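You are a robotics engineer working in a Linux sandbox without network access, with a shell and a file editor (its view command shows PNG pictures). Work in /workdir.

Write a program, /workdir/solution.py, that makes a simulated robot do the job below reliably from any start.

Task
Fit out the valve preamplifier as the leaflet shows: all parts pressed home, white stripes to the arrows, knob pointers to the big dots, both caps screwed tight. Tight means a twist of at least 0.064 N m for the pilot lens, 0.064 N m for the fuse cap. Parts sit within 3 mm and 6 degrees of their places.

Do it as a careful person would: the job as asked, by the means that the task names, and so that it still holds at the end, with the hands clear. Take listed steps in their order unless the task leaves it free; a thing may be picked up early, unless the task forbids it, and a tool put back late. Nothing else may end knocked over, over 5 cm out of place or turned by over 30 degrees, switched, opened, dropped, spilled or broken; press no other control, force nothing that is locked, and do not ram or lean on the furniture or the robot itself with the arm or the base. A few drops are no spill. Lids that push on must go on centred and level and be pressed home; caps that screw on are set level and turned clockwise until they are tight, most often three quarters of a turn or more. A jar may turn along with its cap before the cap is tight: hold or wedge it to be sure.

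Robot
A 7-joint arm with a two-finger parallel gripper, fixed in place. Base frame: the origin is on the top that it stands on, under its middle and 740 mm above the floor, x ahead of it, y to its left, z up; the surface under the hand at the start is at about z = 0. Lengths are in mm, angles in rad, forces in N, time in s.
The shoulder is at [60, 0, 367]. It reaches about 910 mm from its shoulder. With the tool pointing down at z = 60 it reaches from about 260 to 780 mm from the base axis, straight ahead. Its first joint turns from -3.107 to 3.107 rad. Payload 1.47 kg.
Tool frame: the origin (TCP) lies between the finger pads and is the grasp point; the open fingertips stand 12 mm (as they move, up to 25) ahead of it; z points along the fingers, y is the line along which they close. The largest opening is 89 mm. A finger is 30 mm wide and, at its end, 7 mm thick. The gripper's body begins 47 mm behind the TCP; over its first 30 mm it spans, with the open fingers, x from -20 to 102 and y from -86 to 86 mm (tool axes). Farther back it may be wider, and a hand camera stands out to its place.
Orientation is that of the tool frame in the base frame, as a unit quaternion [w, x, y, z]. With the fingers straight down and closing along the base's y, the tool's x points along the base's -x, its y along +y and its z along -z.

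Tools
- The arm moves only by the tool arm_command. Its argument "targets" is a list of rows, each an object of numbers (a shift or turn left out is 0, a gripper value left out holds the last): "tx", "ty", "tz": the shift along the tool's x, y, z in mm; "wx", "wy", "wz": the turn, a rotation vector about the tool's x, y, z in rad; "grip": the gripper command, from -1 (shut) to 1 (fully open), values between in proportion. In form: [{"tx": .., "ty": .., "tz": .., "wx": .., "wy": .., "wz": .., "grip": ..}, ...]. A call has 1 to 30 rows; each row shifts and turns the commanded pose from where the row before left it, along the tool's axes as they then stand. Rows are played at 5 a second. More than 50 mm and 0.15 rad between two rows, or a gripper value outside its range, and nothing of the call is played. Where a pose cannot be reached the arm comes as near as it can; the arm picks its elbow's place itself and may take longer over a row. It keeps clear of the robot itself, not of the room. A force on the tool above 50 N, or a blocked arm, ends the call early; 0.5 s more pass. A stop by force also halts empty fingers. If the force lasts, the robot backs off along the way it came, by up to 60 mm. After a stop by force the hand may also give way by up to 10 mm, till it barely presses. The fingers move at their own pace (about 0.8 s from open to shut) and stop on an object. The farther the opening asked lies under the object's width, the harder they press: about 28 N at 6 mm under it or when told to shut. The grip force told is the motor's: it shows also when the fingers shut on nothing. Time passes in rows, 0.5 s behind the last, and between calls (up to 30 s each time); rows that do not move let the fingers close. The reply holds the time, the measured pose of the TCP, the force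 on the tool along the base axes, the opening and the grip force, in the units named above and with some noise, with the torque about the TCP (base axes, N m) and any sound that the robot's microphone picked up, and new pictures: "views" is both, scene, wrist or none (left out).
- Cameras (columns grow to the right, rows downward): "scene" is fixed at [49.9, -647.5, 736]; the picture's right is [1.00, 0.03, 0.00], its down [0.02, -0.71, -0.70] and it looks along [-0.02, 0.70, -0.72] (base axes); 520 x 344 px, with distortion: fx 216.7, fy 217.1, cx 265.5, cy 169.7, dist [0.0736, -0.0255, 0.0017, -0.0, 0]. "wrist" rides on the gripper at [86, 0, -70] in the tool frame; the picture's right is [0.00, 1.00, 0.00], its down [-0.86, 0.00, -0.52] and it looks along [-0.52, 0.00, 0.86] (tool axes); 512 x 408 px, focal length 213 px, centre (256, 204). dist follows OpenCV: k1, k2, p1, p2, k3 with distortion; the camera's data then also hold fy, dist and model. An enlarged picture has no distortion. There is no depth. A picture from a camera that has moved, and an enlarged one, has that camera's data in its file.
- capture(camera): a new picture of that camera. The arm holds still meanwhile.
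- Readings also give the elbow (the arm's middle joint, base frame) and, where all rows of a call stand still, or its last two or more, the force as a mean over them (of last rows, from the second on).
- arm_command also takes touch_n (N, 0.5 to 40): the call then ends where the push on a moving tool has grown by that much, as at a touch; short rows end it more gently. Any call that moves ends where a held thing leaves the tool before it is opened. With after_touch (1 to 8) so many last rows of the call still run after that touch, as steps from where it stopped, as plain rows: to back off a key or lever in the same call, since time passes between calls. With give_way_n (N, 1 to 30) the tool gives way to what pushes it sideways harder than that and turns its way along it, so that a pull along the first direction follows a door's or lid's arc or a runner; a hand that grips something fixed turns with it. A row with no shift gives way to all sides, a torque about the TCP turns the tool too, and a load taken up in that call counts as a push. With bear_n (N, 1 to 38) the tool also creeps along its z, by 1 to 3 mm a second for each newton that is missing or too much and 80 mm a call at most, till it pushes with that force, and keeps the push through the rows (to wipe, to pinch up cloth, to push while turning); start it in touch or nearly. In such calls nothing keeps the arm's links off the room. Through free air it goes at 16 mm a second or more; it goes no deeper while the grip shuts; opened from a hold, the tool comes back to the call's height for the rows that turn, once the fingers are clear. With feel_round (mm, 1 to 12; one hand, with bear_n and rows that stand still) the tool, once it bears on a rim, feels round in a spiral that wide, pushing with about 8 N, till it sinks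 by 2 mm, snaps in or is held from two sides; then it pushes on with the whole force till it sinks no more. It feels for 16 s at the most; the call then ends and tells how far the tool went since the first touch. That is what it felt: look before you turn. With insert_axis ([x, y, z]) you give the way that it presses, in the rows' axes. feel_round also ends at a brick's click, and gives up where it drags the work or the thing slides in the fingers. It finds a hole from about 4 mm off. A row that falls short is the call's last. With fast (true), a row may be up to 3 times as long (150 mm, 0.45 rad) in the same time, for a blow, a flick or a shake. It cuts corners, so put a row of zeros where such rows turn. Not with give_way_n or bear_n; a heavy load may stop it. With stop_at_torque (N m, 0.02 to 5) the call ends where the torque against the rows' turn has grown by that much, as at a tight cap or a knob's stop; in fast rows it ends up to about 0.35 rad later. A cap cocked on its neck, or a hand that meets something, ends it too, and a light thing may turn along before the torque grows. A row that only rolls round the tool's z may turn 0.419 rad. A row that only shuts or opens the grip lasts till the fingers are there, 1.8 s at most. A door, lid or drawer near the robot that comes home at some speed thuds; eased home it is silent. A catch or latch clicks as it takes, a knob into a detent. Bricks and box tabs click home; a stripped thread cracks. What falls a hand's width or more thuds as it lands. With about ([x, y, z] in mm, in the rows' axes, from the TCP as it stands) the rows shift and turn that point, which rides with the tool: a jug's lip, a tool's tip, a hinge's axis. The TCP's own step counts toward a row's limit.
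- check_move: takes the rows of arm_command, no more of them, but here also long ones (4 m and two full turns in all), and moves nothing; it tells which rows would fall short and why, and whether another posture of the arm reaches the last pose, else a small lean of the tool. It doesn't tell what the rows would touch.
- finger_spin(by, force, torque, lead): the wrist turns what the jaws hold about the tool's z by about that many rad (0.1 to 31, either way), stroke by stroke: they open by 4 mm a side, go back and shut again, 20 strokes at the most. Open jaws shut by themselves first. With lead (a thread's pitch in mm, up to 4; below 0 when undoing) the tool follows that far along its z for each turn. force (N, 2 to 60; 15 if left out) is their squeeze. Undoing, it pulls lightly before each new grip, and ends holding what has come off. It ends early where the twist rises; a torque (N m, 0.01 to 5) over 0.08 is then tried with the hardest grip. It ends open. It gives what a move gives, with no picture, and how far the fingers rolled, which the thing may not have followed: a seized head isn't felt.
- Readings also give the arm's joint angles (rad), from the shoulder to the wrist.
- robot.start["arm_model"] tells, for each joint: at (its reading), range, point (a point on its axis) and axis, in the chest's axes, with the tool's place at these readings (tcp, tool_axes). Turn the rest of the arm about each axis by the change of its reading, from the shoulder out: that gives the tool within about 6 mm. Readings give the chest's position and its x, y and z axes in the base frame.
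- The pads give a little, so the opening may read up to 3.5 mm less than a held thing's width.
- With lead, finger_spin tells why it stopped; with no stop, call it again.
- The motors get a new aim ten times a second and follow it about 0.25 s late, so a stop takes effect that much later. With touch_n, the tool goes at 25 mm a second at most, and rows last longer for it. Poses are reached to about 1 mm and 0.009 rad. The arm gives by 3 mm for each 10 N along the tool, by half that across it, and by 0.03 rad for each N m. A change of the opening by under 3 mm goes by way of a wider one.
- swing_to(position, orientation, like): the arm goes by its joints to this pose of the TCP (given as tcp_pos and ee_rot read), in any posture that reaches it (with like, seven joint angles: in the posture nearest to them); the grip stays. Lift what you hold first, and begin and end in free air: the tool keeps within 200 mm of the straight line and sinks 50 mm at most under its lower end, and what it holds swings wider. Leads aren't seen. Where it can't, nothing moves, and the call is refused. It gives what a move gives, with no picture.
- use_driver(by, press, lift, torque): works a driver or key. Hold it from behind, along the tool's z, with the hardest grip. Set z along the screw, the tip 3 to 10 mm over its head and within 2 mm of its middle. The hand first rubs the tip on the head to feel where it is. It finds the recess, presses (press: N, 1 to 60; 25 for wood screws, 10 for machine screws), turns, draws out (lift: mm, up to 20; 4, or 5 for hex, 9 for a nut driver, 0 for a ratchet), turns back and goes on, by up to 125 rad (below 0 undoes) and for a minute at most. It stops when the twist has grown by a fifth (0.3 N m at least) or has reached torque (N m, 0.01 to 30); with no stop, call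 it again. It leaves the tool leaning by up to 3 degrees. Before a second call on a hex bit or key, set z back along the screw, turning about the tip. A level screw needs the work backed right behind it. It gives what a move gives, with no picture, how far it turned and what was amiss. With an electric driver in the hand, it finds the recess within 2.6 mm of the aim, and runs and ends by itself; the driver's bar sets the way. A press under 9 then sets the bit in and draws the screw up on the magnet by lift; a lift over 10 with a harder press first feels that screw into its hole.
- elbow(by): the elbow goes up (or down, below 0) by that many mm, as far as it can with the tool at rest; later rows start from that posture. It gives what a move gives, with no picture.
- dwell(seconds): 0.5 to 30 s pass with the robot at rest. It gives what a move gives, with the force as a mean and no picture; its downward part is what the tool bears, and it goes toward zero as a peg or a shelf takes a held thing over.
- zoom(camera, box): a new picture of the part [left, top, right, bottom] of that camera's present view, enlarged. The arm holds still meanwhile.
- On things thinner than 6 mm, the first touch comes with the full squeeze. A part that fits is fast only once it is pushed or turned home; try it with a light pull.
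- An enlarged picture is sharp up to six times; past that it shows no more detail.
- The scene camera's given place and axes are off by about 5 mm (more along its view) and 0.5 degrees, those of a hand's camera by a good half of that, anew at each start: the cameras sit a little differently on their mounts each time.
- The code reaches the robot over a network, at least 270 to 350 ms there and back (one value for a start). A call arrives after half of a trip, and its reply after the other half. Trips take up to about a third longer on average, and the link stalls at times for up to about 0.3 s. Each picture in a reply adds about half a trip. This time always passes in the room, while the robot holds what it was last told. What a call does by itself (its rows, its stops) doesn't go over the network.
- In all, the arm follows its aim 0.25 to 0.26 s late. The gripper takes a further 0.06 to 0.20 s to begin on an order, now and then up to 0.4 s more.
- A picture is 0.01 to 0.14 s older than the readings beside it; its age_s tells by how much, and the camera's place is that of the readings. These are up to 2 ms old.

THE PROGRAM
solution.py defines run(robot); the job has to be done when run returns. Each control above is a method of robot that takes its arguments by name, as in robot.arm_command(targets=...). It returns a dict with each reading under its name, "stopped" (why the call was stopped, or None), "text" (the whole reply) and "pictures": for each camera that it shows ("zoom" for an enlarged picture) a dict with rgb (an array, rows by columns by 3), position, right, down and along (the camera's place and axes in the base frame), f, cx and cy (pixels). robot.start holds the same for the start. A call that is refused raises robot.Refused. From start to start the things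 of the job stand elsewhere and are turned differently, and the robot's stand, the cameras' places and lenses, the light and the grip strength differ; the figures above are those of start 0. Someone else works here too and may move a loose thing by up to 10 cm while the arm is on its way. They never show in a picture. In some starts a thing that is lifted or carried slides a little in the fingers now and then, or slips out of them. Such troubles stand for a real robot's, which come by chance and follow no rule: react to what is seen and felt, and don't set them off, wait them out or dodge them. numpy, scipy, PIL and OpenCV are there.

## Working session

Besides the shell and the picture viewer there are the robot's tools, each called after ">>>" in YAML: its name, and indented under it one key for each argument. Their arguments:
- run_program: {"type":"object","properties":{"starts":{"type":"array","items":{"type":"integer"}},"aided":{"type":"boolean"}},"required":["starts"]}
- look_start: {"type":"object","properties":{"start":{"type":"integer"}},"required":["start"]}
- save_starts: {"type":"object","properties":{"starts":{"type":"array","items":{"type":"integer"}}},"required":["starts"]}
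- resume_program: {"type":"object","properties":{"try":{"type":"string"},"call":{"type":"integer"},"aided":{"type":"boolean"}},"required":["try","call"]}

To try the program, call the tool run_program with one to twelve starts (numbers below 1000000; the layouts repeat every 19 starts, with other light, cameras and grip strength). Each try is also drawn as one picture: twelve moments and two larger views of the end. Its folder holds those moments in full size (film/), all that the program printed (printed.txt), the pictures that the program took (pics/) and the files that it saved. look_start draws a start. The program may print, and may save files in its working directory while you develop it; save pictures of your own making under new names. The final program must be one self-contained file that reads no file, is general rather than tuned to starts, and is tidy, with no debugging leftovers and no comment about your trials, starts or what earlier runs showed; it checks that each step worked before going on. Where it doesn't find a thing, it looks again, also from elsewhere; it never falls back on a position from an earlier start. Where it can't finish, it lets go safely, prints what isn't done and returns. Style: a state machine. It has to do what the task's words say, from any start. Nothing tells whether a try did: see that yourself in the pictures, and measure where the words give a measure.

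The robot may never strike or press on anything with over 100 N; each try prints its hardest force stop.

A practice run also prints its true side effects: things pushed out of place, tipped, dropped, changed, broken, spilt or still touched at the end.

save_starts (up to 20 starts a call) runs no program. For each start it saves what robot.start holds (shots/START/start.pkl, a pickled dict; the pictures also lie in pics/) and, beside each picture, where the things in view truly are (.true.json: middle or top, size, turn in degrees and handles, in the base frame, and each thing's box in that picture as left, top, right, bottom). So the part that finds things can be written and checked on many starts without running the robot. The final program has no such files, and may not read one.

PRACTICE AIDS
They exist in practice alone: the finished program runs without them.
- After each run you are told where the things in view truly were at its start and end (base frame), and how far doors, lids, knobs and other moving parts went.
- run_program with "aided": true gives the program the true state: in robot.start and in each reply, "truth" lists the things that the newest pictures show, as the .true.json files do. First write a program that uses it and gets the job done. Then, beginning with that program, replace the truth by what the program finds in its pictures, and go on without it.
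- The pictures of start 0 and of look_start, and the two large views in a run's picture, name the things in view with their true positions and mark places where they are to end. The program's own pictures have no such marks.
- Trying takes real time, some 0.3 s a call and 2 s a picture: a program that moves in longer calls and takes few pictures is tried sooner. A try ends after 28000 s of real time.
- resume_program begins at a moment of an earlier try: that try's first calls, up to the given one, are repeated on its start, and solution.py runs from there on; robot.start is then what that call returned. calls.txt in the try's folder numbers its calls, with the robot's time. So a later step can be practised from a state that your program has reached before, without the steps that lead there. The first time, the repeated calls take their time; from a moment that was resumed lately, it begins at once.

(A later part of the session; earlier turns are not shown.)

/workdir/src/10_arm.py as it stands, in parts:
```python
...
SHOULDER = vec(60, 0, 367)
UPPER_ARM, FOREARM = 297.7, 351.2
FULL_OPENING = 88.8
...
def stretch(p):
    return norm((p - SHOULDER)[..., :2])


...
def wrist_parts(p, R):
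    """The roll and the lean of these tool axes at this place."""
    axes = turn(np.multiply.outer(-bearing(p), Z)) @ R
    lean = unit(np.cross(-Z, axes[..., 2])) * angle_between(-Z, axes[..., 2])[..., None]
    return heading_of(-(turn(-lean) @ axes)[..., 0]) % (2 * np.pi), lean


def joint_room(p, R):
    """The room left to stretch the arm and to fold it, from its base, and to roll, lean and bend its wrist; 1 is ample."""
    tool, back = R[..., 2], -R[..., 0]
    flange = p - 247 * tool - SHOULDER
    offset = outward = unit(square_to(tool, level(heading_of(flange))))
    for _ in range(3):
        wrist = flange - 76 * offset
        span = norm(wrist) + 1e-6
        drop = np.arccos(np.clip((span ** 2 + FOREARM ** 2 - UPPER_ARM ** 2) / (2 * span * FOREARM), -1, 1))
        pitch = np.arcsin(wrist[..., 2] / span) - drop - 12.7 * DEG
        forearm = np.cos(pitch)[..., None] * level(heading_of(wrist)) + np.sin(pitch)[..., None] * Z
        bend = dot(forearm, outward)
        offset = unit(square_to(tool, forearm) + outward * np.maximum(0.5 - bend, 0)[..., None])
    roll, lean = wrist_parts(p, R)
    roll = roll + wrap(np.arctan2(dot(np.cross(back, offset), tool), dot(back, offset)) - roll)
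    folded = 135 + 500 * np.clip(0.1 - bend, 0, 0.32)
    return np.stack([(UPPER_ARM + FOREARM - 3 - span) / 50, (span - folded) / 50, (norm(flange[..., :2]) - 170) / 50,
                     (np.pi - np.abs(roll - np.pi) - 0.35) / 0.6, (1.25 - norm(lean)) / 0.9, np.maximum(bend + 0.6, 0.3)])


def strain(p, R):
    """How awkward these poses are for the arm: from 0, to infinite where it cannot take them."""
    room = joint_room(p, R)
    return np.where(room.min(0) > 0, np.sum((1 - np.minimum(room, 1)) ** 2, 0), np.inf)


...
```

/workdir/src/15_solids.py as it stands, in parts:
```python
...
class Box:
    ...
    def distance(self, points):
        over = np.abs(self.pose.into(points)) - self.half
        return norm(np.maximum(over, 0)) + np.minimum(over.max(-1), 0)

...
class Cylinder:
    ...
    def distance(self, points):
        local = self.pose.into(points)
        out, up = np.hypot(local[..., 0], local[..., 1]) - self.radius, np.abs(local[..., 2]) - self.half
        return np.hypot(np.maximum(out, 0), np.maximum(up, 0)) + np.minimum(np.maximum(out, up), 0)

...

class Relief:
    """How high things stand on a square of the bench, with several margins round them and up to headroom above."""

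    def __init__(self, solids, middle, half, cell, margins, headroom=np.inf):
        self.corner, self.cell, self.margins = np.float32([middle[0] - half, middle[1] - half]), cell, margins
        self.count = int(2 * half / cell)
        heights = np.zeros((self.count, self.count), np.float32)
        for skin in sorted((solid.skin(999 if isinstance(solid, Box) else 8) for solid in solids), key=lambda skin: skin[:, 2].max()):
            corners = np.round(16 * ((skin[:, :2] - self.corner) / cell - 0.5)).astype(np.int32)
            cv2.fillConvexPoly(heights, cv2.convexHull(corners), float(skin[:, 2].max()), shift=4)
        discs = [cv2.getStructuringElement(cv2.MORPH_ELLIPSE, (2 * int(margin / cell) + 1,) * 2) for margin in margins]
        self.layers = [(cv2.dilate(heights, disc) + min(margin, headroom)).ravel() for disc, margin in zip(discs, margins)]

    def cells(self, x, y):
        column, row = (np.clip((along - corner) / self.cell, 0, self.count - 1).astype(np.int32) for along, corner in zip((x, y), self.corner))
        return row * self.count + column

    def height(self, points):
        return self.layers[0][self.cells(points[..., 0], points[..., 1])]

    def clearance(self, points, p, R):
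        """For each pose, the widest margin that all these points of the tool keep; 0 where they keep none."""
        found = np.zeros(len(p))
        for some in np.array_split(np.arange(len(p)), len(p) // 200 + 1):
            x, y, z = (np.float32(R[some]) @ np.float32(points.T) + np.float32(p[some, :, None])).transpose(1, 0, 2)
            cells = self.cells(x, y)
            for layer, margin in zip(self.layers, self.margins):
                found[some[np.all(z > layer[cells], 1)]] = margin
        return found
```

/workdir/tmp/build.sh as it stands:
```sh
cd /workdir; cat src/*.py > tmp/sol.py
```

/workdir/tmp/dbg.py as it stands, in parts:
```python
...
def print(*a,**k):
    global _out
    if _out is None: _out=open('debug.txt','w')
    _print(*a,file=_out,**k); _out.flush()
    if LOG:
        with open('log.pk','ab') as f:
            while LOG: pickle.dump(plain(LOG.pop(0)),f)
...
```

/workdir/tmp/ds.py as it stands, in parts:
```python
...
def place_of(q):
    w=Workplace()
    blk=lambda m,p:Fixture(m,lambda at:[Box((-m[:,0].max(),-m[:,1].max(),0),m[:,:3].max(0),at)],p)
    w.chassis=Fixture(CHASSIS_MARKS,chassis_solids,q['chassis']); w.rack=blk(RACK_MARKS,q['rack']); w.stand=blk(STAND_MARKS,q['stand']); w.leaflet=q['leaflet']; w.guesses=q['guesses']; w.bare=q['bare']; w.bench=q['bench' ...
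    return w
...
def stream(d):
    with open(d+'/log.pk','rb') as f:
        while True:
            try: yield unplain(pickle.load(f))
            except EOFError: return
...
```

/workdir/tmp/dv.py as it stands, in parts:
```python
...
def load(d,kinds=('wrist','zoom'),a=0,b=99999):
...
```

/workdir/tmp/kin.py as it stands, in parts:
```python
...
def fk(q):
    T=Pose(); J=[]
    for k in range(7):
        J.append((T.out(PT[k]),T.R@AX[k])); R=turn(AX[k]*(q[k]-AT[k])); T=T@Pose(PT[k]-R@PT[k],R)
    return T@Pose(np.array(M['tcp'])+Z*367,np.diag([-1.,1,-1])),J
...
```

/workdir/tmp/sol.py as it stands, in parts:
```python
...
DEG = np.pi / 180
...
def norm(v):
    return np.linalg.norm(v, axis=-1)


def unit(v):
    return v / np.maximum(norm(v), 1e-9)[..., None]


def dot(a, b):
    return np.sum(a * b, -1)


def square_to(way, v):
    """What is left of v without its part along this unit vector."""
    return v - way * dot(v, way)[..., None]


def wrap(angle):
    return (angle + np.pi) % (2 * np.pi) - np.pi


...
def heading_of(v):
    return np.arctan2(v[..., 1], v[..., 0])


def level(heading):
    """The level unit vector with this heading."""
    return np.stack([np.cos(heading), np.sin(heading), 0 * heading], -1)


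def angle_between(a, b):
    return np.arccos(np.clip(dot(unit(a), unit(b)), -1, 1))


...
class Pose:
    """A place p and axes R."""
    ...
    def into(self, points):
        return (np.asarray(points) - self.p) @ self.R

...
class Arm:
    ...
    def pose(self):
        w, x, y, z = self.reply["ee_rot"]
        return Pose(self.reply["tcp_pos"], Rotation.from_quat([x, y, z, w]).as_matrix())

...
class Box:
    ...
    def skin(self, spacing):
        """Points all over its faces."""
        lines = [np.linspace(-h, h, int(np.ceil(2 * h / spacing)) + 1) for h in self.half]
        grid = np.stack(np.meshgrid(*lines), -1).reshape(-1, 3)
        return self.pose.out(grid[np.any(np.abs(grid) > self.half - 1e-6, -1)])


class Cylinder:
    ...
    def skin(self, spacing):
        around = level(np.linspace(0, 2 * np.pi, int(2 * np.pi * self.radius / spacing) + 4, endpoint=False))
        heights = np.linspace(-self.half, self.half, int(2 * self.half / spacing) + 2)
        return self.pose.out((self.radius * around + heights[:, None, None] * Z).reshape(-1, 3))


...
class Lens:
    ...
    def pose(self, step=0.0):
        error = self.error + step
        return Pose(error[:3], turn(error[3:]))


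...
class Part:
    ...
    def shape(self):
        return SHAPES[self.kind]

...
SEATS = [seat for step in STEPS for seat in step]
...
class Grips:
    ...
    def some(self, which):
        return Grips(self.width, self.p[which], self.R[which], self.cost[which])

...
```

```bash
cd /workdir; cat tmp/ds.py tmp/t25.py tmp/kin.py tmp/t31.py tmp/t35.py | cut -c1-260; python3 -c "
import pickle,glob
f=glob.glob('shots/*/start.pkl')[0]
s=pickle.load(open(f,'rb')); print(s['arm_model'])"
```

```text
import sys; sys.path.insert(0,'/workdir/tmp')
from dv import load, truth
from sol import *
import pickle,glob,time,os
np.set_printoptions(precision=2,suppress=True,legacy='1.25',linewidth=200)
def rundir(s): return glob.glob(f'/workdir/runs/01[34]_start{s}')[0]
def survey(s,cal=True):
    L=Lens(); f=f'/workdir/tmp/cal{s}.pk'
    if cal and os.path.exists(f): d=pickle.load(open(f,'rb')); L.error=d['error']; L.bench_tint=d.get('table_tint',d.get('bench_tint'))
    return [Picture(p,L,88.8) for p in load(rundir(s),('zoom',))]
def things(s):
    T={}
    for t in truth(s)+pickle.load(open(rundir(s)+'/truth.pk','rb')): T[(t['name'],tuple(np.round(np.array(t['centre'])/1)))]=t
    out=[]
    for t in T.values():
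        if not any(o['name']==t['name'] and norm(np.subtract(o['centre'],t['centre']))<8 for o in out): out.append(t)
    return out
def chassis_true(s):
    t=[t for t in things(s) if 'chassis' in t['name']][0]; return upright([*t['centre'][:2],0],t['yaw']*DEG)
def gam(i,g=.6): return np.ascontiguousarray((255*(i[:,:,::-1]/255.)**g).astype(np.uint8))
NAMES={'tall glass valve':['power valve'],'rectifier glass valve':['rectifier'],'short glass valve':['pre valve'],'valve shield':['shield'],'input transformer':['input transformer'],'output transformer':['output transformer'],'pointer knob':['black knob','red 
def crop(part,P,k=0,size=110,scr=(),draw=True):
    m=part.middle; V=[p for p in P if p.inside(p.project(m),15) and not hidden(m,p.camera.p,scr)]
    if not V: return np.zeros((size,size,3),np.uint8)
    V.sort(key=lambda p:-p.scale(m)); p=V[min(k,len(V)-1)]; u=p.project(m); h=p.scale(m)*max(part.shape.height*.65,25); z=size/2/h
    M=np.array([[z,0,size/2-z*u[0]],[0,z,size/2-z*u[1]]]); im=gam(cv2.warpAffine(p.rgb,M,(size,size),flags=cv2.INTER_CUBIC))
    if draw:
        e=p.project(part.pose.out(part.shape.edges(part.pose.into(p.camera.p),3)[0]))@M[:,:2].T+M[:,2]
        for q in e.round().astype(int):
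            if 0<=q[0]<size and 0<=q[1]<size: im[q[1],q[0]]=(0,255,255)
    return im
def label(im,t):
    cv2.putText(im,t,(1,10),0,.36,(0,0,0),3); cv2.putText(im,t,(1,10),0,.36,(255,255,255),1); return im
def sheet(ims,cols,f='/workdir/tmp/a.png'):
    ims=list(ims)
    while len(ims)%cols: ims.append(ims[0]*0)
    cv2.imwrite(f,np.vstack([np.hstack(ims[i:i+cols]) for i in range(0,len(ims),cols)]))
def unplain(o,L=None):
    if isinstance(o,dict):
        if o.get('cls')=='Lens' and L is not None: return L
        d={k:unplain(v,L) for k,v in o.items() if k!='cls'}
        if 'cls' not in o: return d
        x=globals()[o['cls']].__new__(globals()[o['cls']]); x.__dict__.update(d); return x
    if isinstance(o,list): return [unplain(v,L) for v in o]
    return o
def logof(d):
    o=pickle.load(open(d+'/log.pk','rb')); g=unplain(o,unplain(o['lens'])); w=Workplace(); q=g['place']
    blk=lambda m,p:Fixture(m,lambda at:[Box((-m[:,0].max(),-m[:,1].max(),0),m[:,:3].max(0),at)],p)
    w.chassis=Fixture(CHASSIS_MARKS,chassis_solids,q['chassis']); w.rack=blk(RACK_MARKS,q['rack']); w.stand=blk(STAND_MARKS,q['stand']); w.leaflet=q['leaflet']; w.guesses=q['guesses']; w.bare=q['bare']; w.bench=q['bench']; w.chart=Chart(q['chassis'].p,720,4.0)
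    return g,w
def plain(o):
    if isinstance(o,dict): return {k:plain(v) for k,v in o.items()}
    if isinstance(o,(list,tuple)): return [plain(v) for v in o]
    if isinstance(o,(Pose,Part,Picture,Lens)): return dict(plain(o.__dict__),cls=type(o).__name__)
    return o
def place_of(q):
    w=Workplace()
    blk=lambda m,p:Fixture(m,lambda at:[Box((-m[:,0].max(),-m[:,1].max(),0),m[:,:3].max(0),at)],p)
    w.chassis=Fixture(CHASSIS_MARKS,chassis_solids,q['chassis']); w.rack=blk(RACK_MARKS,q['rack']); w.stand=blk(STAND_MARKS,q['stand']); w.leaflet=q['leaflet']; w.guesses=q['guesses']; w.bare=q['bare']; w.bench=q['bench']; w.chart=Chart(q['chassis'].p,720,4.0)
    return w
def cached(s): return place_of(unplain(pickle.load(open(f'/workdir/tmp/world{s}.pk','rb'))))
def stream(d):
    with open(d+'/log.pk','rb') as f:
        while True:
            try: yield unplain(pickle.load(f))
            except EOFError: return
def overlay(pic,part,size=200,pose=None):
    im=gam(pic.rgb); pose=pose or part.pose
    e=pic.project(pose.out(part.shape.edges(pose.into(pic.camera.p),2)[0]))
    k=size/im.shape[0]; im=cv2.resize(im,None,fx=k,fy=k,interpolation=cv2.INTER_AREA)
    for q in ((e+.5)*k-.5).round().astype(int):
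        if 0<=q[0]<im.shape[1] and 0<=q[1]<im.shape[0]: im[q[1],q[0]]=(0,255,255)
    return im
from ds import *
def desc(pl,part):
    if pl is None: return '-'
    g=part.pose.inverse()@pl.take; r,l=wrist_parts(pl.take.p,pl.take.R); r2,l2=wrist_parts(pl.put.p,pl.put.R)
    return '%.1f(sl%.0f c%.0f)'%(pl.cost,angle_between(g.R[:,2],-Z)/DEG*np.sign(g.R[2,0]),contact_length([x for x in part.shape.waists if 2*x[0]==pl.width][0],g))
def layout(s,verbose=True):
    w=cached(s); out=[]
    for seat in SEATS:
        t0=time.time(); res=[]
        for part in [p for p in w.loose() if p.kind==seat.kind]:
            if not part.stands and part.axis[2]<.9: part.pose=Pose(part.pose.p,axes_from(part.axis,Z))
            P=Planner(w,part); f=lambda T:(P.plans(T)+[None])[0]
            d=f([seat_target(w,seat)]); st=ly=None
            if d is None or d.cost>1.5: st=f(P.standing_targets())
            if d is None and st is None: ly=f(P.lying_targets())
            res.append((min([x.cost for x in (d,st,ly) if x]+[99]),part,d,st,ly))
            if res[-1][0]<1.5: break
        if not res: print(s,seat.name,'NO PART'); w.fitted.append(seat); continue
        c,part,d,st,ly=min(res,key=lambda r:r[0])
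        if verbose or c>2: print(s,seat.name,part.middle.round(),'r%.0f'%stretch(part.middle),'up' if part.stands else 'ly%.0f'%(wrap(heading_of(-part.axis)-bearing(part.middle))/DEG),desc(d,part),desc(st,part),desc(ly,part),'%.1fs'%(time.time()-t0))
        w.forget(part); w.fitted.append(seat)
if __name__=='__main__':
    for s in sys.argv[2:]: layout(int(s),sys.argv[1]=='v')
from ds import *
M=pickle.load(open('/workdir/shots/0/start.pkl','rb'))['arm_model']
AT,PT,AX,RG=(np.array(M[k]) for k in ('at','point','axis','range')); PT=PT+Z*367; AX=unit(AX)
def fk(q):
    T=Pose(); J=[]
    for k in range(7):
        J.append((T.out(PT[k]),T.R@AX[k])); R=turn(AX[k]*(q[k]-AT[k])); T=T@Pose(PT[k]-R@PT[k],R)
    return T@Pose(np.array(M['tcp'])+Z*367,np.diag([-1.,1,-1])),J
def step(q,goal,n=8):
    for _ in range(n):
        T,J=fk(q); e=np.r_[(goal.p-T.p)/300,rotvec_of(goal.R@T.R.T)]
        A=np.array([np.r_[np.cross(a,T.p-p)/300,a] for p,a in J]).T
        q=np.clip(q+A.T@np.linalg.solve(A@A.T+1e-4*np.eye(6),e),RG[:,0],RG[:,1])
    return q,fk(q)[0].gap(goal)
if __name__=='__main__':
    r=np.random.default_rng(0); n=0
    while n<25:
        q=np.array([r.uniform(-1,1),r.uniform(-.5,1.7),0,r.uniform(0,3.1),r.uniform(-1.5,1.5),r.uniform(-.3,2.5),r.uniform(-3,3)]); T,J=fk(q)
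        if not(0<T.p[2]<300 and T.R[2,2]<-.4): continue
        n+=1; m=joint_room(T.p,T.R); sp=norm(J[4][0]-SHOULDER)
        print(q[[1,3,4,5,6]],'r %.0f'%stretch(T.p),'span %.0f %.0f'%(sp,m[1]*50+135),'bend %.2f %.2f'%(np.sin(q[5]),m[3]*.3+.25),'roll %.2f %.2f %.2f'%(np.pi-abs(q[6]),m[4]*.6+.35,np.pi-abs(wrist_parts(T.p,T.R)[0]-np.pi)))
from kin import *
import re
print(PT,AX,AT)
for s,nf in ((60,None),(64,9)):
    d=f'runs/021_start{s}'; e=next(stream(d)); w=place_of(e[1])
    for l in open(d+'/texts.txt'):
        if 'leant' not in l: continue
        q=np.array(eval(re.findall(r'\[[^\]]*\]',l)[2])); T,J=fk(q)
        p5,a5=J[4]; p6=J[5][0]; el=J[3][0]
        line=p6+np.outer(np.arange(-340,20,10),a5*np.sign(dot(a5,p6-el)))
        S=w.furniture()[3:]+[x.part(w.chassis.pose).solid for x in SEATS[:nf or 3]]
        D=np.array([x.distance(line) for x in S]); k,i=np.unravel_index(D.argmin(),D.shape)
        print(s,l[:30],'elbow',el.round(),'wrist',p6.round(),'near',S[k].pose.p.round(),S[k].half,'at',-340+10*i,line[i].round(),'d %.0f'%D.min())
from ds import *
def cases(pat='*'):
    for f in sorted(glob.glob(f'/tmp/case_{pat}.pk')): yield unplain(pickle.load(open(f,'rb')))
def yaw_true(part,t): return wrap((t['yaw']+(90 if 'knob' in part.kind else -90))*DEG-heading_of(part.pose.R[:,0]))
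def aligned(part,pic): return replace(part,pose=fit(part.shape.edges,part.pose,[pic],vec(1,1,1,.002,.002,0),(1,.6,.4))[0])
if __name__=='__main__':
  rows=[]
  for c in cases():
    part=c['part']
    if not part.stands or not c['t']: continue
    y=yaw_true(part,c['t']); pj=refine(part,c['pics'],[],(1,.5))[0]
    r=[-y,find_mark(pj,c['pics'],[])[0]-y]
    per=[find_mark(aligned(part,p),[p],[]) for p in c['pics']]
    a=np.array([wrap(x[0]-y) for x in per]); wgt=np.array([x[1] for x in per])*(abs(a)<.3); r.append(np.sum(a*wgt**2)/(np.sum(wgt**2)+1e-9))
    hs=[]
    for hp,pic,tool,t in c['hand'][:2]:
        an,cl=find_mark(aligned(hp,pic),[pic],[]); hs.append(wrap(an-y)/DEG if cl>.25 else np.nan)
    rows.append((part.kind,np.r_[np.array(r)/DEG,(hs+[np.nan]*2)[:2]]))
    if abs(r[0])>2.5*DEG: print(c['s'],part.kind,rows[-1][1],a/DEG,wgt)
  for k in ('knob','valve','rect','transf'):
    A=np.array([r for n,r in rows if k in n]); print(k,len(A),'rms',np.sqrt(np.nanmean(A**2,0)),'max',np.nanmax(abs(A),0),np.isfinite(A).sum(0))
{'at': [-0.58364, -0.12305, -0.00576, 2.08322, -0.00087, 1.18141, 2.55237], 'range': [[-3.05433, 3.05433], [-2.02458, 2.05949], [-3.05433, 3.05433], [-0.05236, 3.15905], [-3.05433, 3.05433], [-1.65806, 3.10669], [-3.05433, 3.05433]], 'point': [[60.0, 0.0, 0.0], [60.0, 0.0, 0.0], [30.0, 19.8, 290.8], [73.3, -9.2, 297.3], [361.2, -201.6, 238.9], [361.2, -201.6, 238.9], [424.3, -243.9, 141.9]], 'axis': [[0.0, 0.0, 1.0], [0.5511, 0.8344, 0.0], [-0.1024, 0.0676, 0.9924], [0.556, 0.8312, 0.0007], [0.7691, -0.5141, -0.3796], [0.5557, 0.8314, 0.0], [0.0, 0.0, -1.0]], 'slides': [False, False, False, False, False, False, False], 'tcp': [424.3, -243.9, -7.9], 'tool_axes': [[-1.0, 0.0, 0.0], [0.0, 1.0, 0.0], [0.0, 0.0, -1.0]]}
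```

```bash
cd /workdir; export OMP_NUM_THREADS=1 OPENBLAS_NUM_THREADS=1; sh tmp/build.sh; python3 tmp/t31.py; grep -h -o "the [a-z ]* leant on something[^.]*\." runs/*/texts.txt | sort | uniq -c; grep -n "leant" runs/021*/texts.txt | cut -c1-420
```

```text
[[  60.     0.   367. ]
 [  60.     0.   367. ]
 [  52.9    4.1  659.9]
 [  99.2  -20.7  661.4]
 [ 405.4 -184.6  609.9]
 [ 405.4 -184.6  609.9]
 [ 472.4 -220.5  512.9]] [[ 0.    0.    1.  ]
 [ 0.5   0.86  0.  ]
 [-0.02  0.01  1.  ]
 [ 0.47  0.88 -0.  ]
 [ 0.82 -0.44 -0.36]
 [ 0.47  0.88  0.  ]
 [-0.    0.   -1.  ]] [-0.53 -0.03  0.03  1.97  0.    1.2   2.65]
60 117 arm_command 201.8 [783.1,  elbow [ 284. -196.  359.] wrist [ 573. -275.  174.] near [ 548. -246.  109.] 53.0 at 0 [ 573. -275.  174.] d 23
60 118 arm_command 202.8 [783.6,  elbow [ 284. -195.  357.] wrist [ 573. -277.  174.] near [ 548. -246.  109.] 53.0 at 0 [ 573. -277.  174.] d 24
60 119 arm_command 203.9 [784.1,  elbow [ 285. -195.  355.] wrist [ 573. -276.  173.] near [ 548. -246.  109.] 53.0 at 0 [ 573. -276.  173.] d 23
60 120 arm_command 205.3 [784.0,  elbow [ 284. -196.  355.] wrist [ 573. -277.  173.] near [ 548. -246.  109.] 53.0 at 0 [ 573. -277.  173.] d 24
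60 122 arm_command 207.5 [780.4,  elbow [ 281. -199.  380.] wrist [ 569. -269.  193.] near [ 548. -246.  109.] 53.0 at 10 [ 577. -270.  186.] d 30
64 502 arm_command 882.8 [477.5,  elbow [238. 238. 383.] wrist [377. 516. 220.] near [357. 463. 109.] 53.0 at 10 [380. 523. 214.] d 70
64 503 arm_command 884.0 [478.7,  elbow [239. 238. 378.] wrist [381. 516. 218.] near [357. 463. 109.] 53.0 at 0 [381. 516. 218.] d 69
64 504 arm_command 885.7 [481.9,  elbow [237. 239. 376.] wrist [380. 517. 217.] near [357. 463. 109.] 53.0 at 0 [380. 517. 217.] d 68
64 522 arm_command 924.8 [477.2,  elbow [232. 243. 376.] wrist [383. 519. 221.] near [357. 463. 109.] 53.0 at 0 [383. 519. 221.] d 73
64 523 arm_command 925.8 [475.7,  elbow [232. 243. 374.] wrist [384. 519. 219.] near [357. 463. 109.] 53.0 at 0 [384. 519. 219.] d 72
64 524 arm_command 927.2 [476.9,  elbow [232. 243. 375.] wrist [384. 519. 221.] near [357. 463. 109.] 53.0 at 0 [384. 519. 221.] d 73
64 526 arm_command 929.1 [473.2,  elbow [232. 241. 398.] wrist [383. 517. 242.] near [357. 463. 109.] 53.0 at 10 [386. 524. 236.] d 89
runs/021_start60/texts.txt:117:117 arm_command 201.8 [783.1, -340.3, 40.3] [-0.1, 0.2, 0.4] 50.6 [-0.822, 1.456, 0.637, 1.073, 0.068, 0.054, -1.23] | joints allow a turn about the tool's z of: [4.887, -2.443] the wrist leant on something, up to 8 N
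runs/021_start60/texts.txt:118:118 arm_command 202.8 [783.6, -340.4, 39.3] [0.4, 0.1, 0.9] 50.6 [-0.822, 1.461, 0.639, 1.063, 0.065, 0.063, -1.236] | joints allow a turn about the tool's z of: [4.887, -2.443] the wrist leant on something, up to 12 N
runs/021_start60/texts.txt:119:119 arm_command 203.9 [784.1, -342.3, 40.4] [0.0, -0.6, -0.4] 50.6 [-0.822, 1.468, 0.646, 1.058, 0.063, 0.058, -1.241] | joints allow a turn about the tool's z of: [4.887, -2.443] the wrist leant on something, up to 26 N
runs/021_start60/texts.txt:120:120 arm_command 205.3 [784.0, -342.7, 40.4] [-0.7, -0.4, 5.4] 36.6 [-0.826, 1.468, 0.649, 1.058, 0.061, 0.056, -1.241] | joints allow a turn about the tool's z of: [4.887, -2.443] the wrist leant on something, up to 27 N
runs/021_start60/texts.txt:122:122 arm_command 207.5 [780.4, -330.8, 57.7] [-0.6, -0.2, -0.5] 36.6 [-0.838, 1.382, 0.628, 1.168, 0.075, 0.042, -1.204] | joints allow a turn about the tool's z of: [4.887, -2.618] the wrist leant on something, up to 9 N
runs/021_start64/texts.txt:502:502 arm_command 882.8 [477.5, 700.7, 70.5] [0.6, 0.2, -0.1] 48.9 [0.873, 1.347, 0.311, 0.965, 0.6, 0.175, 1.998] | joints allow a turn about the tool's z of: [1.222, -6.109] the forearm leant on something, up to 11 N
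runs/021_start64/texts.txt:503:503 arm_command 884.0 [478.7, 702.2, 68.0] [0.2, -1.5, -0.2] 48.9 [0.871, 1.365, 0.314, 0.937, 0.595, 0.188, 1.993] | joints allow a turn about the tool's z of: [1.222, -5.934] the forearm leant on something, up to 21 N
runs/021_start64/texts.txt:504:504 arm_command 885.7 [481.9, 702.4, 68.2] [0.0, 0.4, -0.7] 48.9 [0.88, 1.37, 0.3, 0.927, 0.597, 0.183, 2.004] | joints allow a turn about the tool's z of: [1.222, -5.934] the forearm leant on something, up to 38 N hardest press of base, trunk or arm so far: 38 N stops so far: 1 stopped in row 2: the arm was blocked (forearm on something outside); the commanded pose is now the measured 
runs/021_start64/texts.txt:522:522 arm_command 924.8 [477.2, 701.6, 64.1] [-0.4, 1.1, 0.3] 48.9 [0.915, 1.368, 0.223, 0.899, 0.775, 0.262, 1.864] | joints allow a turn about the tool's z of: [1.222, -5.934] the forearm leant on something, up to 8 N hardest press of base, trunk or arm so far: 38 N stops so far: 1
runs/021_start64/texts.txt:523:523 arm_command 925.8 [475.7, 702.0, 62.6] [0.1, -0.2, -0.1] 48.9 [0.916, 1.374, 0.222, 0.892, 0.773, 0.274, 1.866] | joints allow a turn about the tool's z of: [1.222, -5.934] the forearm leant on something, up to 12 N hardest press of base, trunk or arm so far: 38 N stops so far: 1
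runs/021_start64/texts.txt:524:524 arm_command 927.2 [476.9, 701.2, 62.4] [-0.7, 0.3, -0.4] 34.3 [0.918, 1.37, 0.216, 0.895, 0.773, 0.269, 1.871] | joints allow a turn about the tool's z of: [1.222, -5.934] the forearm leant on something, up to 17 N hardest press of base, trunk or arm so far: 38 N stops so far: 1
runs/021_start64/texts.txt:526:526 arm_command 929.1 [473.2, 699.2, 83.1] [-0.3, 0.0, -1.2] 34.3 [0.916, 1.292, 0.202, 0.977, 0.777, 0.276, 1.888] | joints allow a turn about the tool's z of: [1.222, -5.934] the forearm leant on something, up to 16 N hardest press of base, trunk or arm so far: 38 N stops so far: 1
```

View /workdir/start0/pics/000_scene.png

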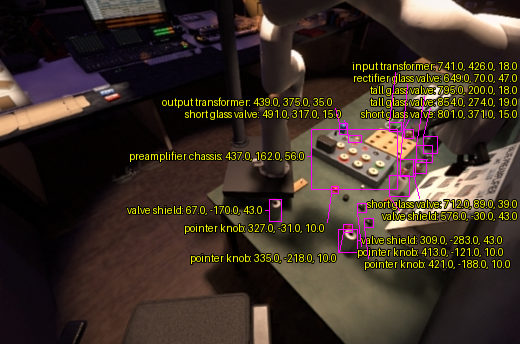

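```bash
cd /workdir; export OMP_NUM_THREADS=1 OPENBLAS_NUM_THREADS=1; python3 - <<'E'
import re
s=open('src/10_arm.py').read()
a=s.index('def joint_room'); b=s.index('def strain')
s=s[:a]+'''def links(p, R):
    """Roughly how the arm stands for these poses of the tool: where its wrist is, the way of its forearm,
    the way from the wrist to the tool's axis, and how far the wrist bends away from its dead point."""
    tool = R[..., 2]
    flange = p - FLANGE * tool - SHOULDER
    offset = outward = unit(square_to(tool, level(heading_of(flange))))
    for _ in range(3):
        wrist = flange - WRIST_OFFSET * offset
        span = norm(wrist) + 1e-6
        drop = np.arccos(np.clip((span ** 2 + FOREARM ** 2 - UPPER_ARM ** 2) / (2 * span * FOREARM), -1, 1))
        pitch = np.arcsin(wrist[..., 2] / span) - drop - 12.7 * DEG
        forearm = np.cos(pitch)[..., None] * level(heading_of(wrist)) + np.sin(pitch)[..., None] * Z
        bend = dot(forearm, outward)
        offset = unit(square_to(tool, forearm) + outward * np.maximum(0.5 - bend, 0)[..., None])
    return SHOULDER + wrist, forearm, offset, bend


def joint_room(p, R):
    """The room left to stretch the arm and to fold it, from its base, and to roll, lean and bend its wrist; 1 is ample."""
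    tool, back = R[..., 2], -R[..., 0]
    wrist, _, offset, bend = links(p, R)
    roll, lean = wrist_parts(p, R)
    roll = roll + wrap(np.arctan2(dot(np.cross(back, offset), tool), dot(back, offset)) - roll)
    span, folded = norm(wrist - SHOULDER), 135 + 500 * np.clip(0.1 - bend, 0, 0.32)
    return np.stack([(UPPER_ARM + FOREARM - 3 - span) / 50, (span - folded) / 50, (stretch(p - FLANGE * tool) - 170) / 50,
                     (np.pi - np.abs(roll - np.pi) - 0.35) / 0.6, (1.25 - norm(lean)) / 0.9, np.maximum(bend + 0.6, 0.3)])


'''+s[b:]
s=s.replace("UPPER_ARM, FOREARM = 297.7, 351.2","UPPER_ARM, FOREARM, WRIST_OFFSET, FLANGE = 297.7, 351.2, 76.0, 247.0")
open('src/10_arm.py','w').write(s)
E
sh tmp/build.sh; cat > tmp/t36.py <<'E'
from kin import *
import re
rows=[]
for f in sorted(glob.glob('runs/021_start*/texts.txt')):
    last=None
    for l in open(f):
        b=re.findall(r'\[[^\]]*\]',l)
        if len(b)<3 or ' arm_command' not in l: continue
        q=np.array(eval(b[2]))
        if len(q)!=7: continue
        T,J=fk(q); w=J[5][0]; a6=J[5][1]
        if w[2]>255: continue
        we,fa,off,bend=links(T.p,T.R); ae=np.cross(T.R[:,2],off)
        if last is not None and norm(T.p-last)<150: 
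            if w[2]<rows[-1][0]: rows.pop()
            else: continue
        last=T.p
        rows.append((w[2],f[14:16],l.split()[0],T.p.round(),'r%.0f'%stretch(T.p),'tilt %.0f'%(angle_between(T.R[:,2],-Z)/DEG),'wz %.0f'%w[2],(we-w).round(),'a6z %.2f est %.2f'%(a6[2],ae[2]),'dot %.2f'%dot(a6,ae),'bend %.2f'%bend,q[[2,4,5]]))
for r in rows: print(*r[1:])
E
python3 tmp/t36.py
```

```text
57 117 [789. 198.  35.] r755 tilt 20 wz 241 [  5. -20.   2.] a6z -0.04 est 0.13 dot -0.96 bend 0.49 [-0.35  0.38  0.54]
57 155 [615. 260.  75.] r613 tilt 61 wz 238 [7. 0. 6.] a6z -0.67 est 0.58 dot -0.99 bend 0.74 [-0.45 -0.66  1.14]
58 217 [132. 787.  66.] r790 tilt 30 wz 243 [ 0. -0.  0.] a6z -0.09 est 0.10 dot -1.00 bend 0.33 [-0.03 -0.08  0.33]
59 95 [442. 531.  36.] r654 tilt 18 wz 246 [-24.  14.   0.] a6z -0.05 est -0.07 dot -0.93 bend 0.21 [ 0.23 -0.44  0.24]
59 456 [468. 713.  74.] r821 tilt 45 wz 222 [ 5. -9. -8.] a6z 0.63 est -0.57 dot -0.99 bend 0.15 [0.21 0.68 0.17]
60 92 [ 486. -330.   36.] r539 tilt 32 wz 242 [-7. -0. -4.] a6z 0.53 est -0.53 dot -0.99 bend -0.18 [ 0.76  0.59 -0.27]
60 119 [ 784. -341.   39.] r801 tilt 48 wz 173 [13.  9. 15.] a6z 0.63 est -0.72 dot -0.95 bend 0.12 [0.65 0.06 0.06]
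60 189 [865. -41.  76.] r806 tilt 30 wz 252 [ -1. -14.   1.] a6z 0.02 est 0.08 dot -0.98 bend 0.40 [-0.23  0.3   0.43]
60 280 [ 823. -251.   80.] r803 tilt 45 wz 250 [-14.  -7. -14.] a6z 0.70 est -0.66 dot -0.97 bend 0.22 [-0.08  1.22  0.39]
61 93 [423. 461.  35.] r586 tilt 30 wz 241 [-11.  37.  22.] a6z 0.49 est -0.46 dot -0.82 bend 0.37 [ 0.66 -0.08  0.31]
61 128 [459. 676.  38.] r785 tilt 30 wz 223 [-17.   3.  -5.] a6z -0.36 est 0.27 dot -0.97 bend 0.32 [ 0.2  -0.74  0.41]
61 294 [249. 747.  68.] r770 tilt 30 wz 254 [5. 0. 2.] a6z -0.37 est 0.39 dot -1.00 bend 0.37 [-0.18 -0.29  0.37]
61 433 [ 22. 765.  59.] r766 tilt 30 wz 234 [42.  2.  8.] a6z -0.04 est 0.31 dot -0.84 bend 0.28 [-0.54  0.64  0.34]
62 239 [ -82. -485.   32.] r505 tilt 61 wz 211 [-0.  1. -0.] a6z 0.42 est -0.41 dot -1.00 bend 0.68 [0.01 0.89 1.37]
62 272 [ 696. -473.   37.] r793 tilt 30 wz 213 [ 6. 11. -1.] a6z -0.10 est 0.02 dot -0.99 bend 0.30 [ 0.14 -0.32  0.33]
62 314 [698.   1.  30.] r638 tilt 59 wz 178 [19. 10. 23.] a6z 0.81 est -0.59 dot -0.90 bend 0.71 [0.94 0.01 0.94]
62 417 [ 786. -369.   75.] r815 tilt 30 wz 251 [-5. -8.  0.] a6z 0.05 est 0.01 dot -0.99 bend 0.44 [-0.18  0.27  0.46]
63 152 [363. 723.  31.] r784 tilt 36 wz 186 [ 32. -12.   7.] a6z -0.05 est 0.31 dot -0.89 bend 0.14 [-0.36  0.45  0.15]
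63 182 [-13. 500.  31.] r505 tilt 45 wz 252 [-1.  1.  1.] a6z 0.35 est -0.33 dot -1.00 bend 0.87 [0.07 0.48 1.31]
64 95 [441. 608.  37.] r718 tilt 18 wz 247 [-11.   7.   1.] a6z 0.01 est -0.06 dot -0.98 bend 0.39 [ 0.17 -0.21  0.41]
64 156 [263. 749.  36.] r776 tilt 20 wz 241 [-16.   3.  -0.] a6z -0.05 est -0.02 dot -0.98 bend 0.55 [ 0.37 -0.51  0.63]
64 504 [481. 703.  68.] r819 tilt 46 wz 217 [ 2. -5. -4.] a6z 0.65 est -0.62 dot -1.00 bend 0.18 [0.3  0.6  0.18]
65 584 [ 346. -420.   28.] r508 tilt 63 wz 203 [-6.  5. -3.] a6z 0.34 est -0.41 dot -1.00 bend 0.62 [-0.33  1.22  1.55]
67 93 [778. 257.  39.] r763 tilt 35 wz 238 [-2. -5. -3.] a6z 0.58 est -0.58 dot -1.00 bend 0.45 [-0.08  0.98  0.59]
67 135 [557. 320.  82.] r591 tilt 60 wz 254 [-0. -0. -0.] a6z 0.57 est -0.55 dot -1.00 bend 0.73 [0.07 0.98 1.31]
```

```bash
cd /workdir; export OMP_NUM_THREADS=1 OPENBLAS_NUM_THREADS=1; cat > tmp/t31.py <<'E'
from kin import *
import re
for s,nf,calls in ((60,1,range(115,124)),(64,9,list(range(500,506))+list(range(520,528)))):
    d=f'runs/021_start{s}'; e=next(stream(d)); w=place_of(e[1])
    for l in open(d+'/texts.txt'):
        if int(l.split()[0]) not in calls or 'arm_command' not in l: continue
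        q=np.array(eval(re.findall(r'\[[^\]]*\]',l)[2])); T,J=fk(q)
        p6,a6=J[5]; a5=J[4][1]; F=Pose(p6,np.column_stack([a5,a6,np.cross(a5,a6)]))
        off=np.cross(a6,T.R[:,2]); 
        out=[]
        for seat in SEATS[:nf]:
            part=seat.part(w.chassis.pose); P=F.into(part.pose.out(part.shape.skin())); k=norm(P).argmin()
            out.append((norm(P[k]),seat.name,P[k].round()))
        print(s,l.split()[0],sorted(out)[0],'tool in F',(F.R.T@T.R[:,2]).round(2),re.findall(r'the \w+ leant.*? N',l))
E
python3 tmp/t31.py
```

```text
60 115 (62.13951421229921, 'left power valve', array([ 58.,  -2., -23.])) tool in F [ 1.   -0.   -0.04] []
60 116 (47.727192254762706, 'left power valve', array([ 43.,  11., -16.])) tool in F [ 1.   -0.   -0.04] []
60 117 (41.764163731478504, 'left power valve', array([ 35.,  16., -16.])) tool in F [ 1.   -0.   -0.05] ['the wrist leant on something, up to 8 N']
60 118 (42.28001754470367, 'left power valve', array([ 34.,  17., -18.])) tool in F [ 1.   -0.   -0.06] ['the wrist leant on something, up to 12 N']
60 119 (40.7015065508463, 'left power valve', array([ 34.,  14., -18.])) tool in F [ 1.   -0.   -0.06] ['the wrist leant on something, up to 26 N']
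60 120 (42.17831618727366, 'left power valve', array([ 34.,  15., -19.])) tool in F [ 1.   -0.   -0.06] ['the wrist leant on something, up to 27 N']
60 122 (52.012823776805824, 'left power valve', array([ 49.,   8., -16.])) tool in F [ 1.   -0.   -0.04] ['the wrist leant on something, up to 9 N']
60 123 (299.56645332666847, 'left power valve', array([280., -44., -97.])) tool in F [ 0.74 -0.   -0.68] []
64 500 (98.56934777710305, 'left power valve', array([ 22., -80., -53.])) tool in F [ 0.98  0.   -0.19] []
64 501 (85.44048666589411, 'left power valve', array([ 13., -71., -46.])) tool in F [ 0.98  0.   -0.19] []
64 502 (76.07350248124975, 'left power valve', array([  6., -65., -39.])) tool in F [ 0.98  0.   -0.17] ['the forearm leant on something, up to 11 N']
64 503 (74.9550318798953, 'left power valve', array([  3., -63., -41.])) tool in F [ 0.98  0.   -0.19] ['the forearm leant on something, up to 21 N']
64 504 (74.40337479470027, 'left power valve', array([  1., -62., -41.])) tool in F [ 0.98  0.   -0.18] ['the forearm leant on something, up to 38 N']
64 505 (106.21412579489271, 'left power valve', array([ 22., -84., -62.])) tool in F [ 0.98  0.   -0.2 ] []
64 520 (91.89027183381664, 'left power valve', array([ 13., -78., -47.])) tool in F [ 0.96  0.   -0.28] []
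64 521 (82.94209565704139, 'left power valve', array([  2., -71., -43.])) tool in F [ 0.96  0.   -0.29] []
64 522 (79.63733010000823, 'left power valve', array([  1., -70., -39.])) tool in F [ 0.97  0.   -0.26] ['the forearm leant on something, up to 8 N']
64 523 (78.51034478705562, 'left power valve', array([ -0., -69., -38.])) tool in F [ 0.96  0.   -0.27] ['the forearm leant on something, up to 12 N']
64 524 (79.43737636838794, 'left power valve', array([  1., -69., -39.])) tool in F [ 0.96  0.   -0.27] ['the forearm leant on something, up to 17 N']
64 526 (96.06757108664452, 'left power valve', array([ 16., -81., -48.])) tool in F [ 0.96  0.   -0.27] ['the forearm leant on something, up to 16 N']
64 527 (387.9822805960624, 'left power valve', array([  85.,   10., -378.])) tool in F [ 0.2   0.   -0.98] []
```

```bash
cd /workdir; export OMP_NUM_THREADS=1 OPENBLAS_NUM_THREADS=1; python3 - <<'E'
s=open('src/15_solids.py').read()
s=s.replace('''class Relief:
    """How high''','''def arm_room(p, R, solids):
    """How far the wrist, and the forearm that joins it from one side, surely stay from these solids and the bench."""
    wrist, forearm, offset, _ = links(p, R)
    aside = np.cross(R[..., 2], offset)
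    spine = np.stack([wrist - back * forearm + out * aside for back, out in ((0, 0), (0, 60), (70, 50), (140, 25), (210, 0))])
    room = spine[..., 2].copy()
    for solid in solids:
        near = norm(spine - solid.pose.p) < solid.bound + 90
        room[near] = np.minimum(room[near], solid.distance(spine[near]))
    return room.min(0) - 55


class Relief:
    """How high''')
s=s.replace("        self.count = int(2 * half / cell)\n","        self.count, self.tall = int(2 * half / cell), [solid for solid in solids if solid.pose.p[2] + solid.bound > 75]\n")
s=s.replace('''the widest margin that all these points of the tool keep; 0 where they keep none."""''','''the widest margin that the arm and all these points of the tool keep; 0 where they keep none."""''')
s=s.replace('''                found[some[np.all(z > layer[cells], 1)]] = margin
        return found''','''                found[some[np.all(z > layer[cells], 1)]] = margin
        free = found > 0
        found[free] = np.minimum(found[free], np.r_[0, self.margins][np.searchsorted(self.margins, arm_room(p[free], R[free], self.tall))])
        return found''')
open('src/15_solids.py','w').write(s)
E
sh tmp/build.sh; (time python3 tmp/t25.py q 19 20 21 22 23 24 25 26 27 > /tmp/o1.txt) 2>&1 | grep real & (python3 tmp/t25.py q 28 29 30 31 32 33 34 35 36 37 > /tmp/o2.txt); wait; cat /tmp/o1.txt /tmp/o2.txt
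```

```text
real	6m33.930s
19 left power valve [796. 200.  17.] r763 ly-108 - - 3.6(sl-90 c17) 5.6s
19 right power valve [855. 275.  18.] r841 ly67 - - 6.3(sl75 c6) 1.7s
19 middle pre valve [800. 371.  14.] r828 ly-160 - - 4.7(sl135 c18) 4.4s
19 right pre valve [490. 318.  14.] r534 ly-59 - 5.1(sl60 c8) - 1.7s
19 input transformer [739. 425.  18.] r801 ly-174 - - 4.0(sl120 c21) 2.7s
20 left power valve [ 90. 556.  18.] r557 ly171 2.5(sl60 c15) 3.8(sl60 c22) - 3.5s
20 fuse [152. 128.  16.] r158 up 3.7(sl-30 c4) 4.9(sl-30 c4) - 0.6s
21 left power valve [110. 589.  16.] r591 ly141 2.7(sl60 c11) 3.7(sl60 c22) - 8.0s
21 right power valve [447. 500.  19.] r632 ly41 - - 3.5(sl-90 c27) 5.0s
21 output transformer [470. 720.  35.] r829 up 3.6(sl-45 c8) 2.4(sl30 c24) - 4.1s
22 right power valve [ 501. -334.   18.] r553 ly15 2.3(sl-60 c17) 2.9(sl-60 c23) - 1.9s
22 level knob [164. -76.  10.] r129 up - 2.3(sl-30 c8) - 0.7s
23 right power valve [441. 711.  18.] r807 ly-110 - - 4.3(sl90 c11) 4.2s
24 left power valve [ 429. -449.   18.] r581 ly44 3.8(sl60 c5) 4.9(sl-60 c5) - 4.8s
24 right power valve [ 635. -482.   19.] r750 ly164 - - 3.9(sl105 c14) 2.7s
24 rectifier [ 725. -490.   15.] r826 ly-164 - - 4.3(sl120 c7) 2.5s
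25 left power valve [397. 665.  16.] r745 ly37 - 3.4(sl-45 c14) - 6.7s
25 right power valve [366. 724.  21.] r786 ly171 - - 3.8(sl120 c23) 5.0s
26 left power valve [474. 636.  17.] r759 ly156 - - 3.6(sl105 c15) 6.1s
26 right power valve [284. 752.  19.] r785 ly-80 3.9(sl-60 c10) 4.8(sl-60 c11) - 1.8s
26 input transformer [477. 714.  35.] r826 up 2.6(sl-45 c18) 2.3(sl30 c24) - 3.9s
26 fuse [157.  66.  16.] r118 up 2.2(sl-30 c6) 3.3(sl-30 c6) - 0.8s
27 right power valve [353.   4.  18.] r293 ly11 - - 3.3(sl90 c27) 3.1s
27 right pre valve [167. 209.  18.] r235 ly-102 - - 3.7(sl105 c18) 3.0s
27 pilot lens [ 805. -351.   16.] r824 up - 2.7(sl45 c18) - 0.9s
27 fuse cap [ 839. -105.   12.] r786 up - 4.8(sl-30 c8) - 0.7s
28 left power valve [ 580. -394.   17.] r653 ly-52 3.4(sl-45 c9) 4.6(sl-45 c9) - 4.2s
28 right power valve [ 737. -293.   15.] r738 ly-77 - - - 0.5s
28 level knob [ 134. -190.   10.] r204 up - 2.3(sl-30 c8) - 0.7s
29 right power valve [751. 250.  20.] r735 ly10 - 3.5(sl-45 c11) - 2.1s
30 output transformer [509. 552.  35.] r711 up 2.2(sl0 c8) 2.1(sl0 c22) - 2.8s
31 left power valve [195. 637.  15.] r651 ly-146 - - 3.4(sl90 c22) 7.6s
31 right power valve [150. 399.  16.] r409 ly-163 - - 4.2(sl90 c17) 1.7s
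32 right power valve [442. 430.  18.] r575 ly45 2.8(sl-60 c10) 4.0(sl-60 c10) - 2.7s
32 fuse cap [193. 136.  12.] r190 up - 2.2(sl-30 c14) - 1.3s
34 left power valve [447. -48.  19.] r390 ly43 2.2(sl60 c16) 3.2(sl60 c16) - 8.1s
34 right power valve [ 695. -399.   18.] r750 ly-137 - - 4.4(sl-120 c10) 4.5s
34 output transformer [ 596. -426.   17.] r685 ly127 - - 3.3(sl-105 c25) 3.2s
35 left power valve [613.   6.  15.] r553 ly-98 - 3.7(sl-60 c11) - 6.2s
35 right power valve [739. 180.  18.] r702 ly-139 - - 4.0(sl105 c12) 4.6s
35 input transformer [866. 186.  35.] r827 up - 2.3(sl30 c24) - 4.7s
35 fuse cap [310. -38.  12.] r253 up - 2.5(sl-15 c12) - 2.1s
36 left power valve [446. 469.  15.] r608 ly70 - 5.1(sl-60 c5) - 3.2s
36 right power valve [267. 559.  20.] r596 ly111 - - - 0.8s
36 right pre valve [344. 569.  17.] r636 ly-114 - 4.3(sl60 c16) - 1.8s
37 right power valve [724. 140.  20.] r678 ly-164 - - 3.4(sl105 c26) 4.6s
37 rectifier [804. 196.  16.] r770 ly123 - - 3.6(sl105 c9) 4.0s
37 right pre valve [803. 308.  16.] r804 ly-153 - - 4.2(sl120 c14) 4.4s
```

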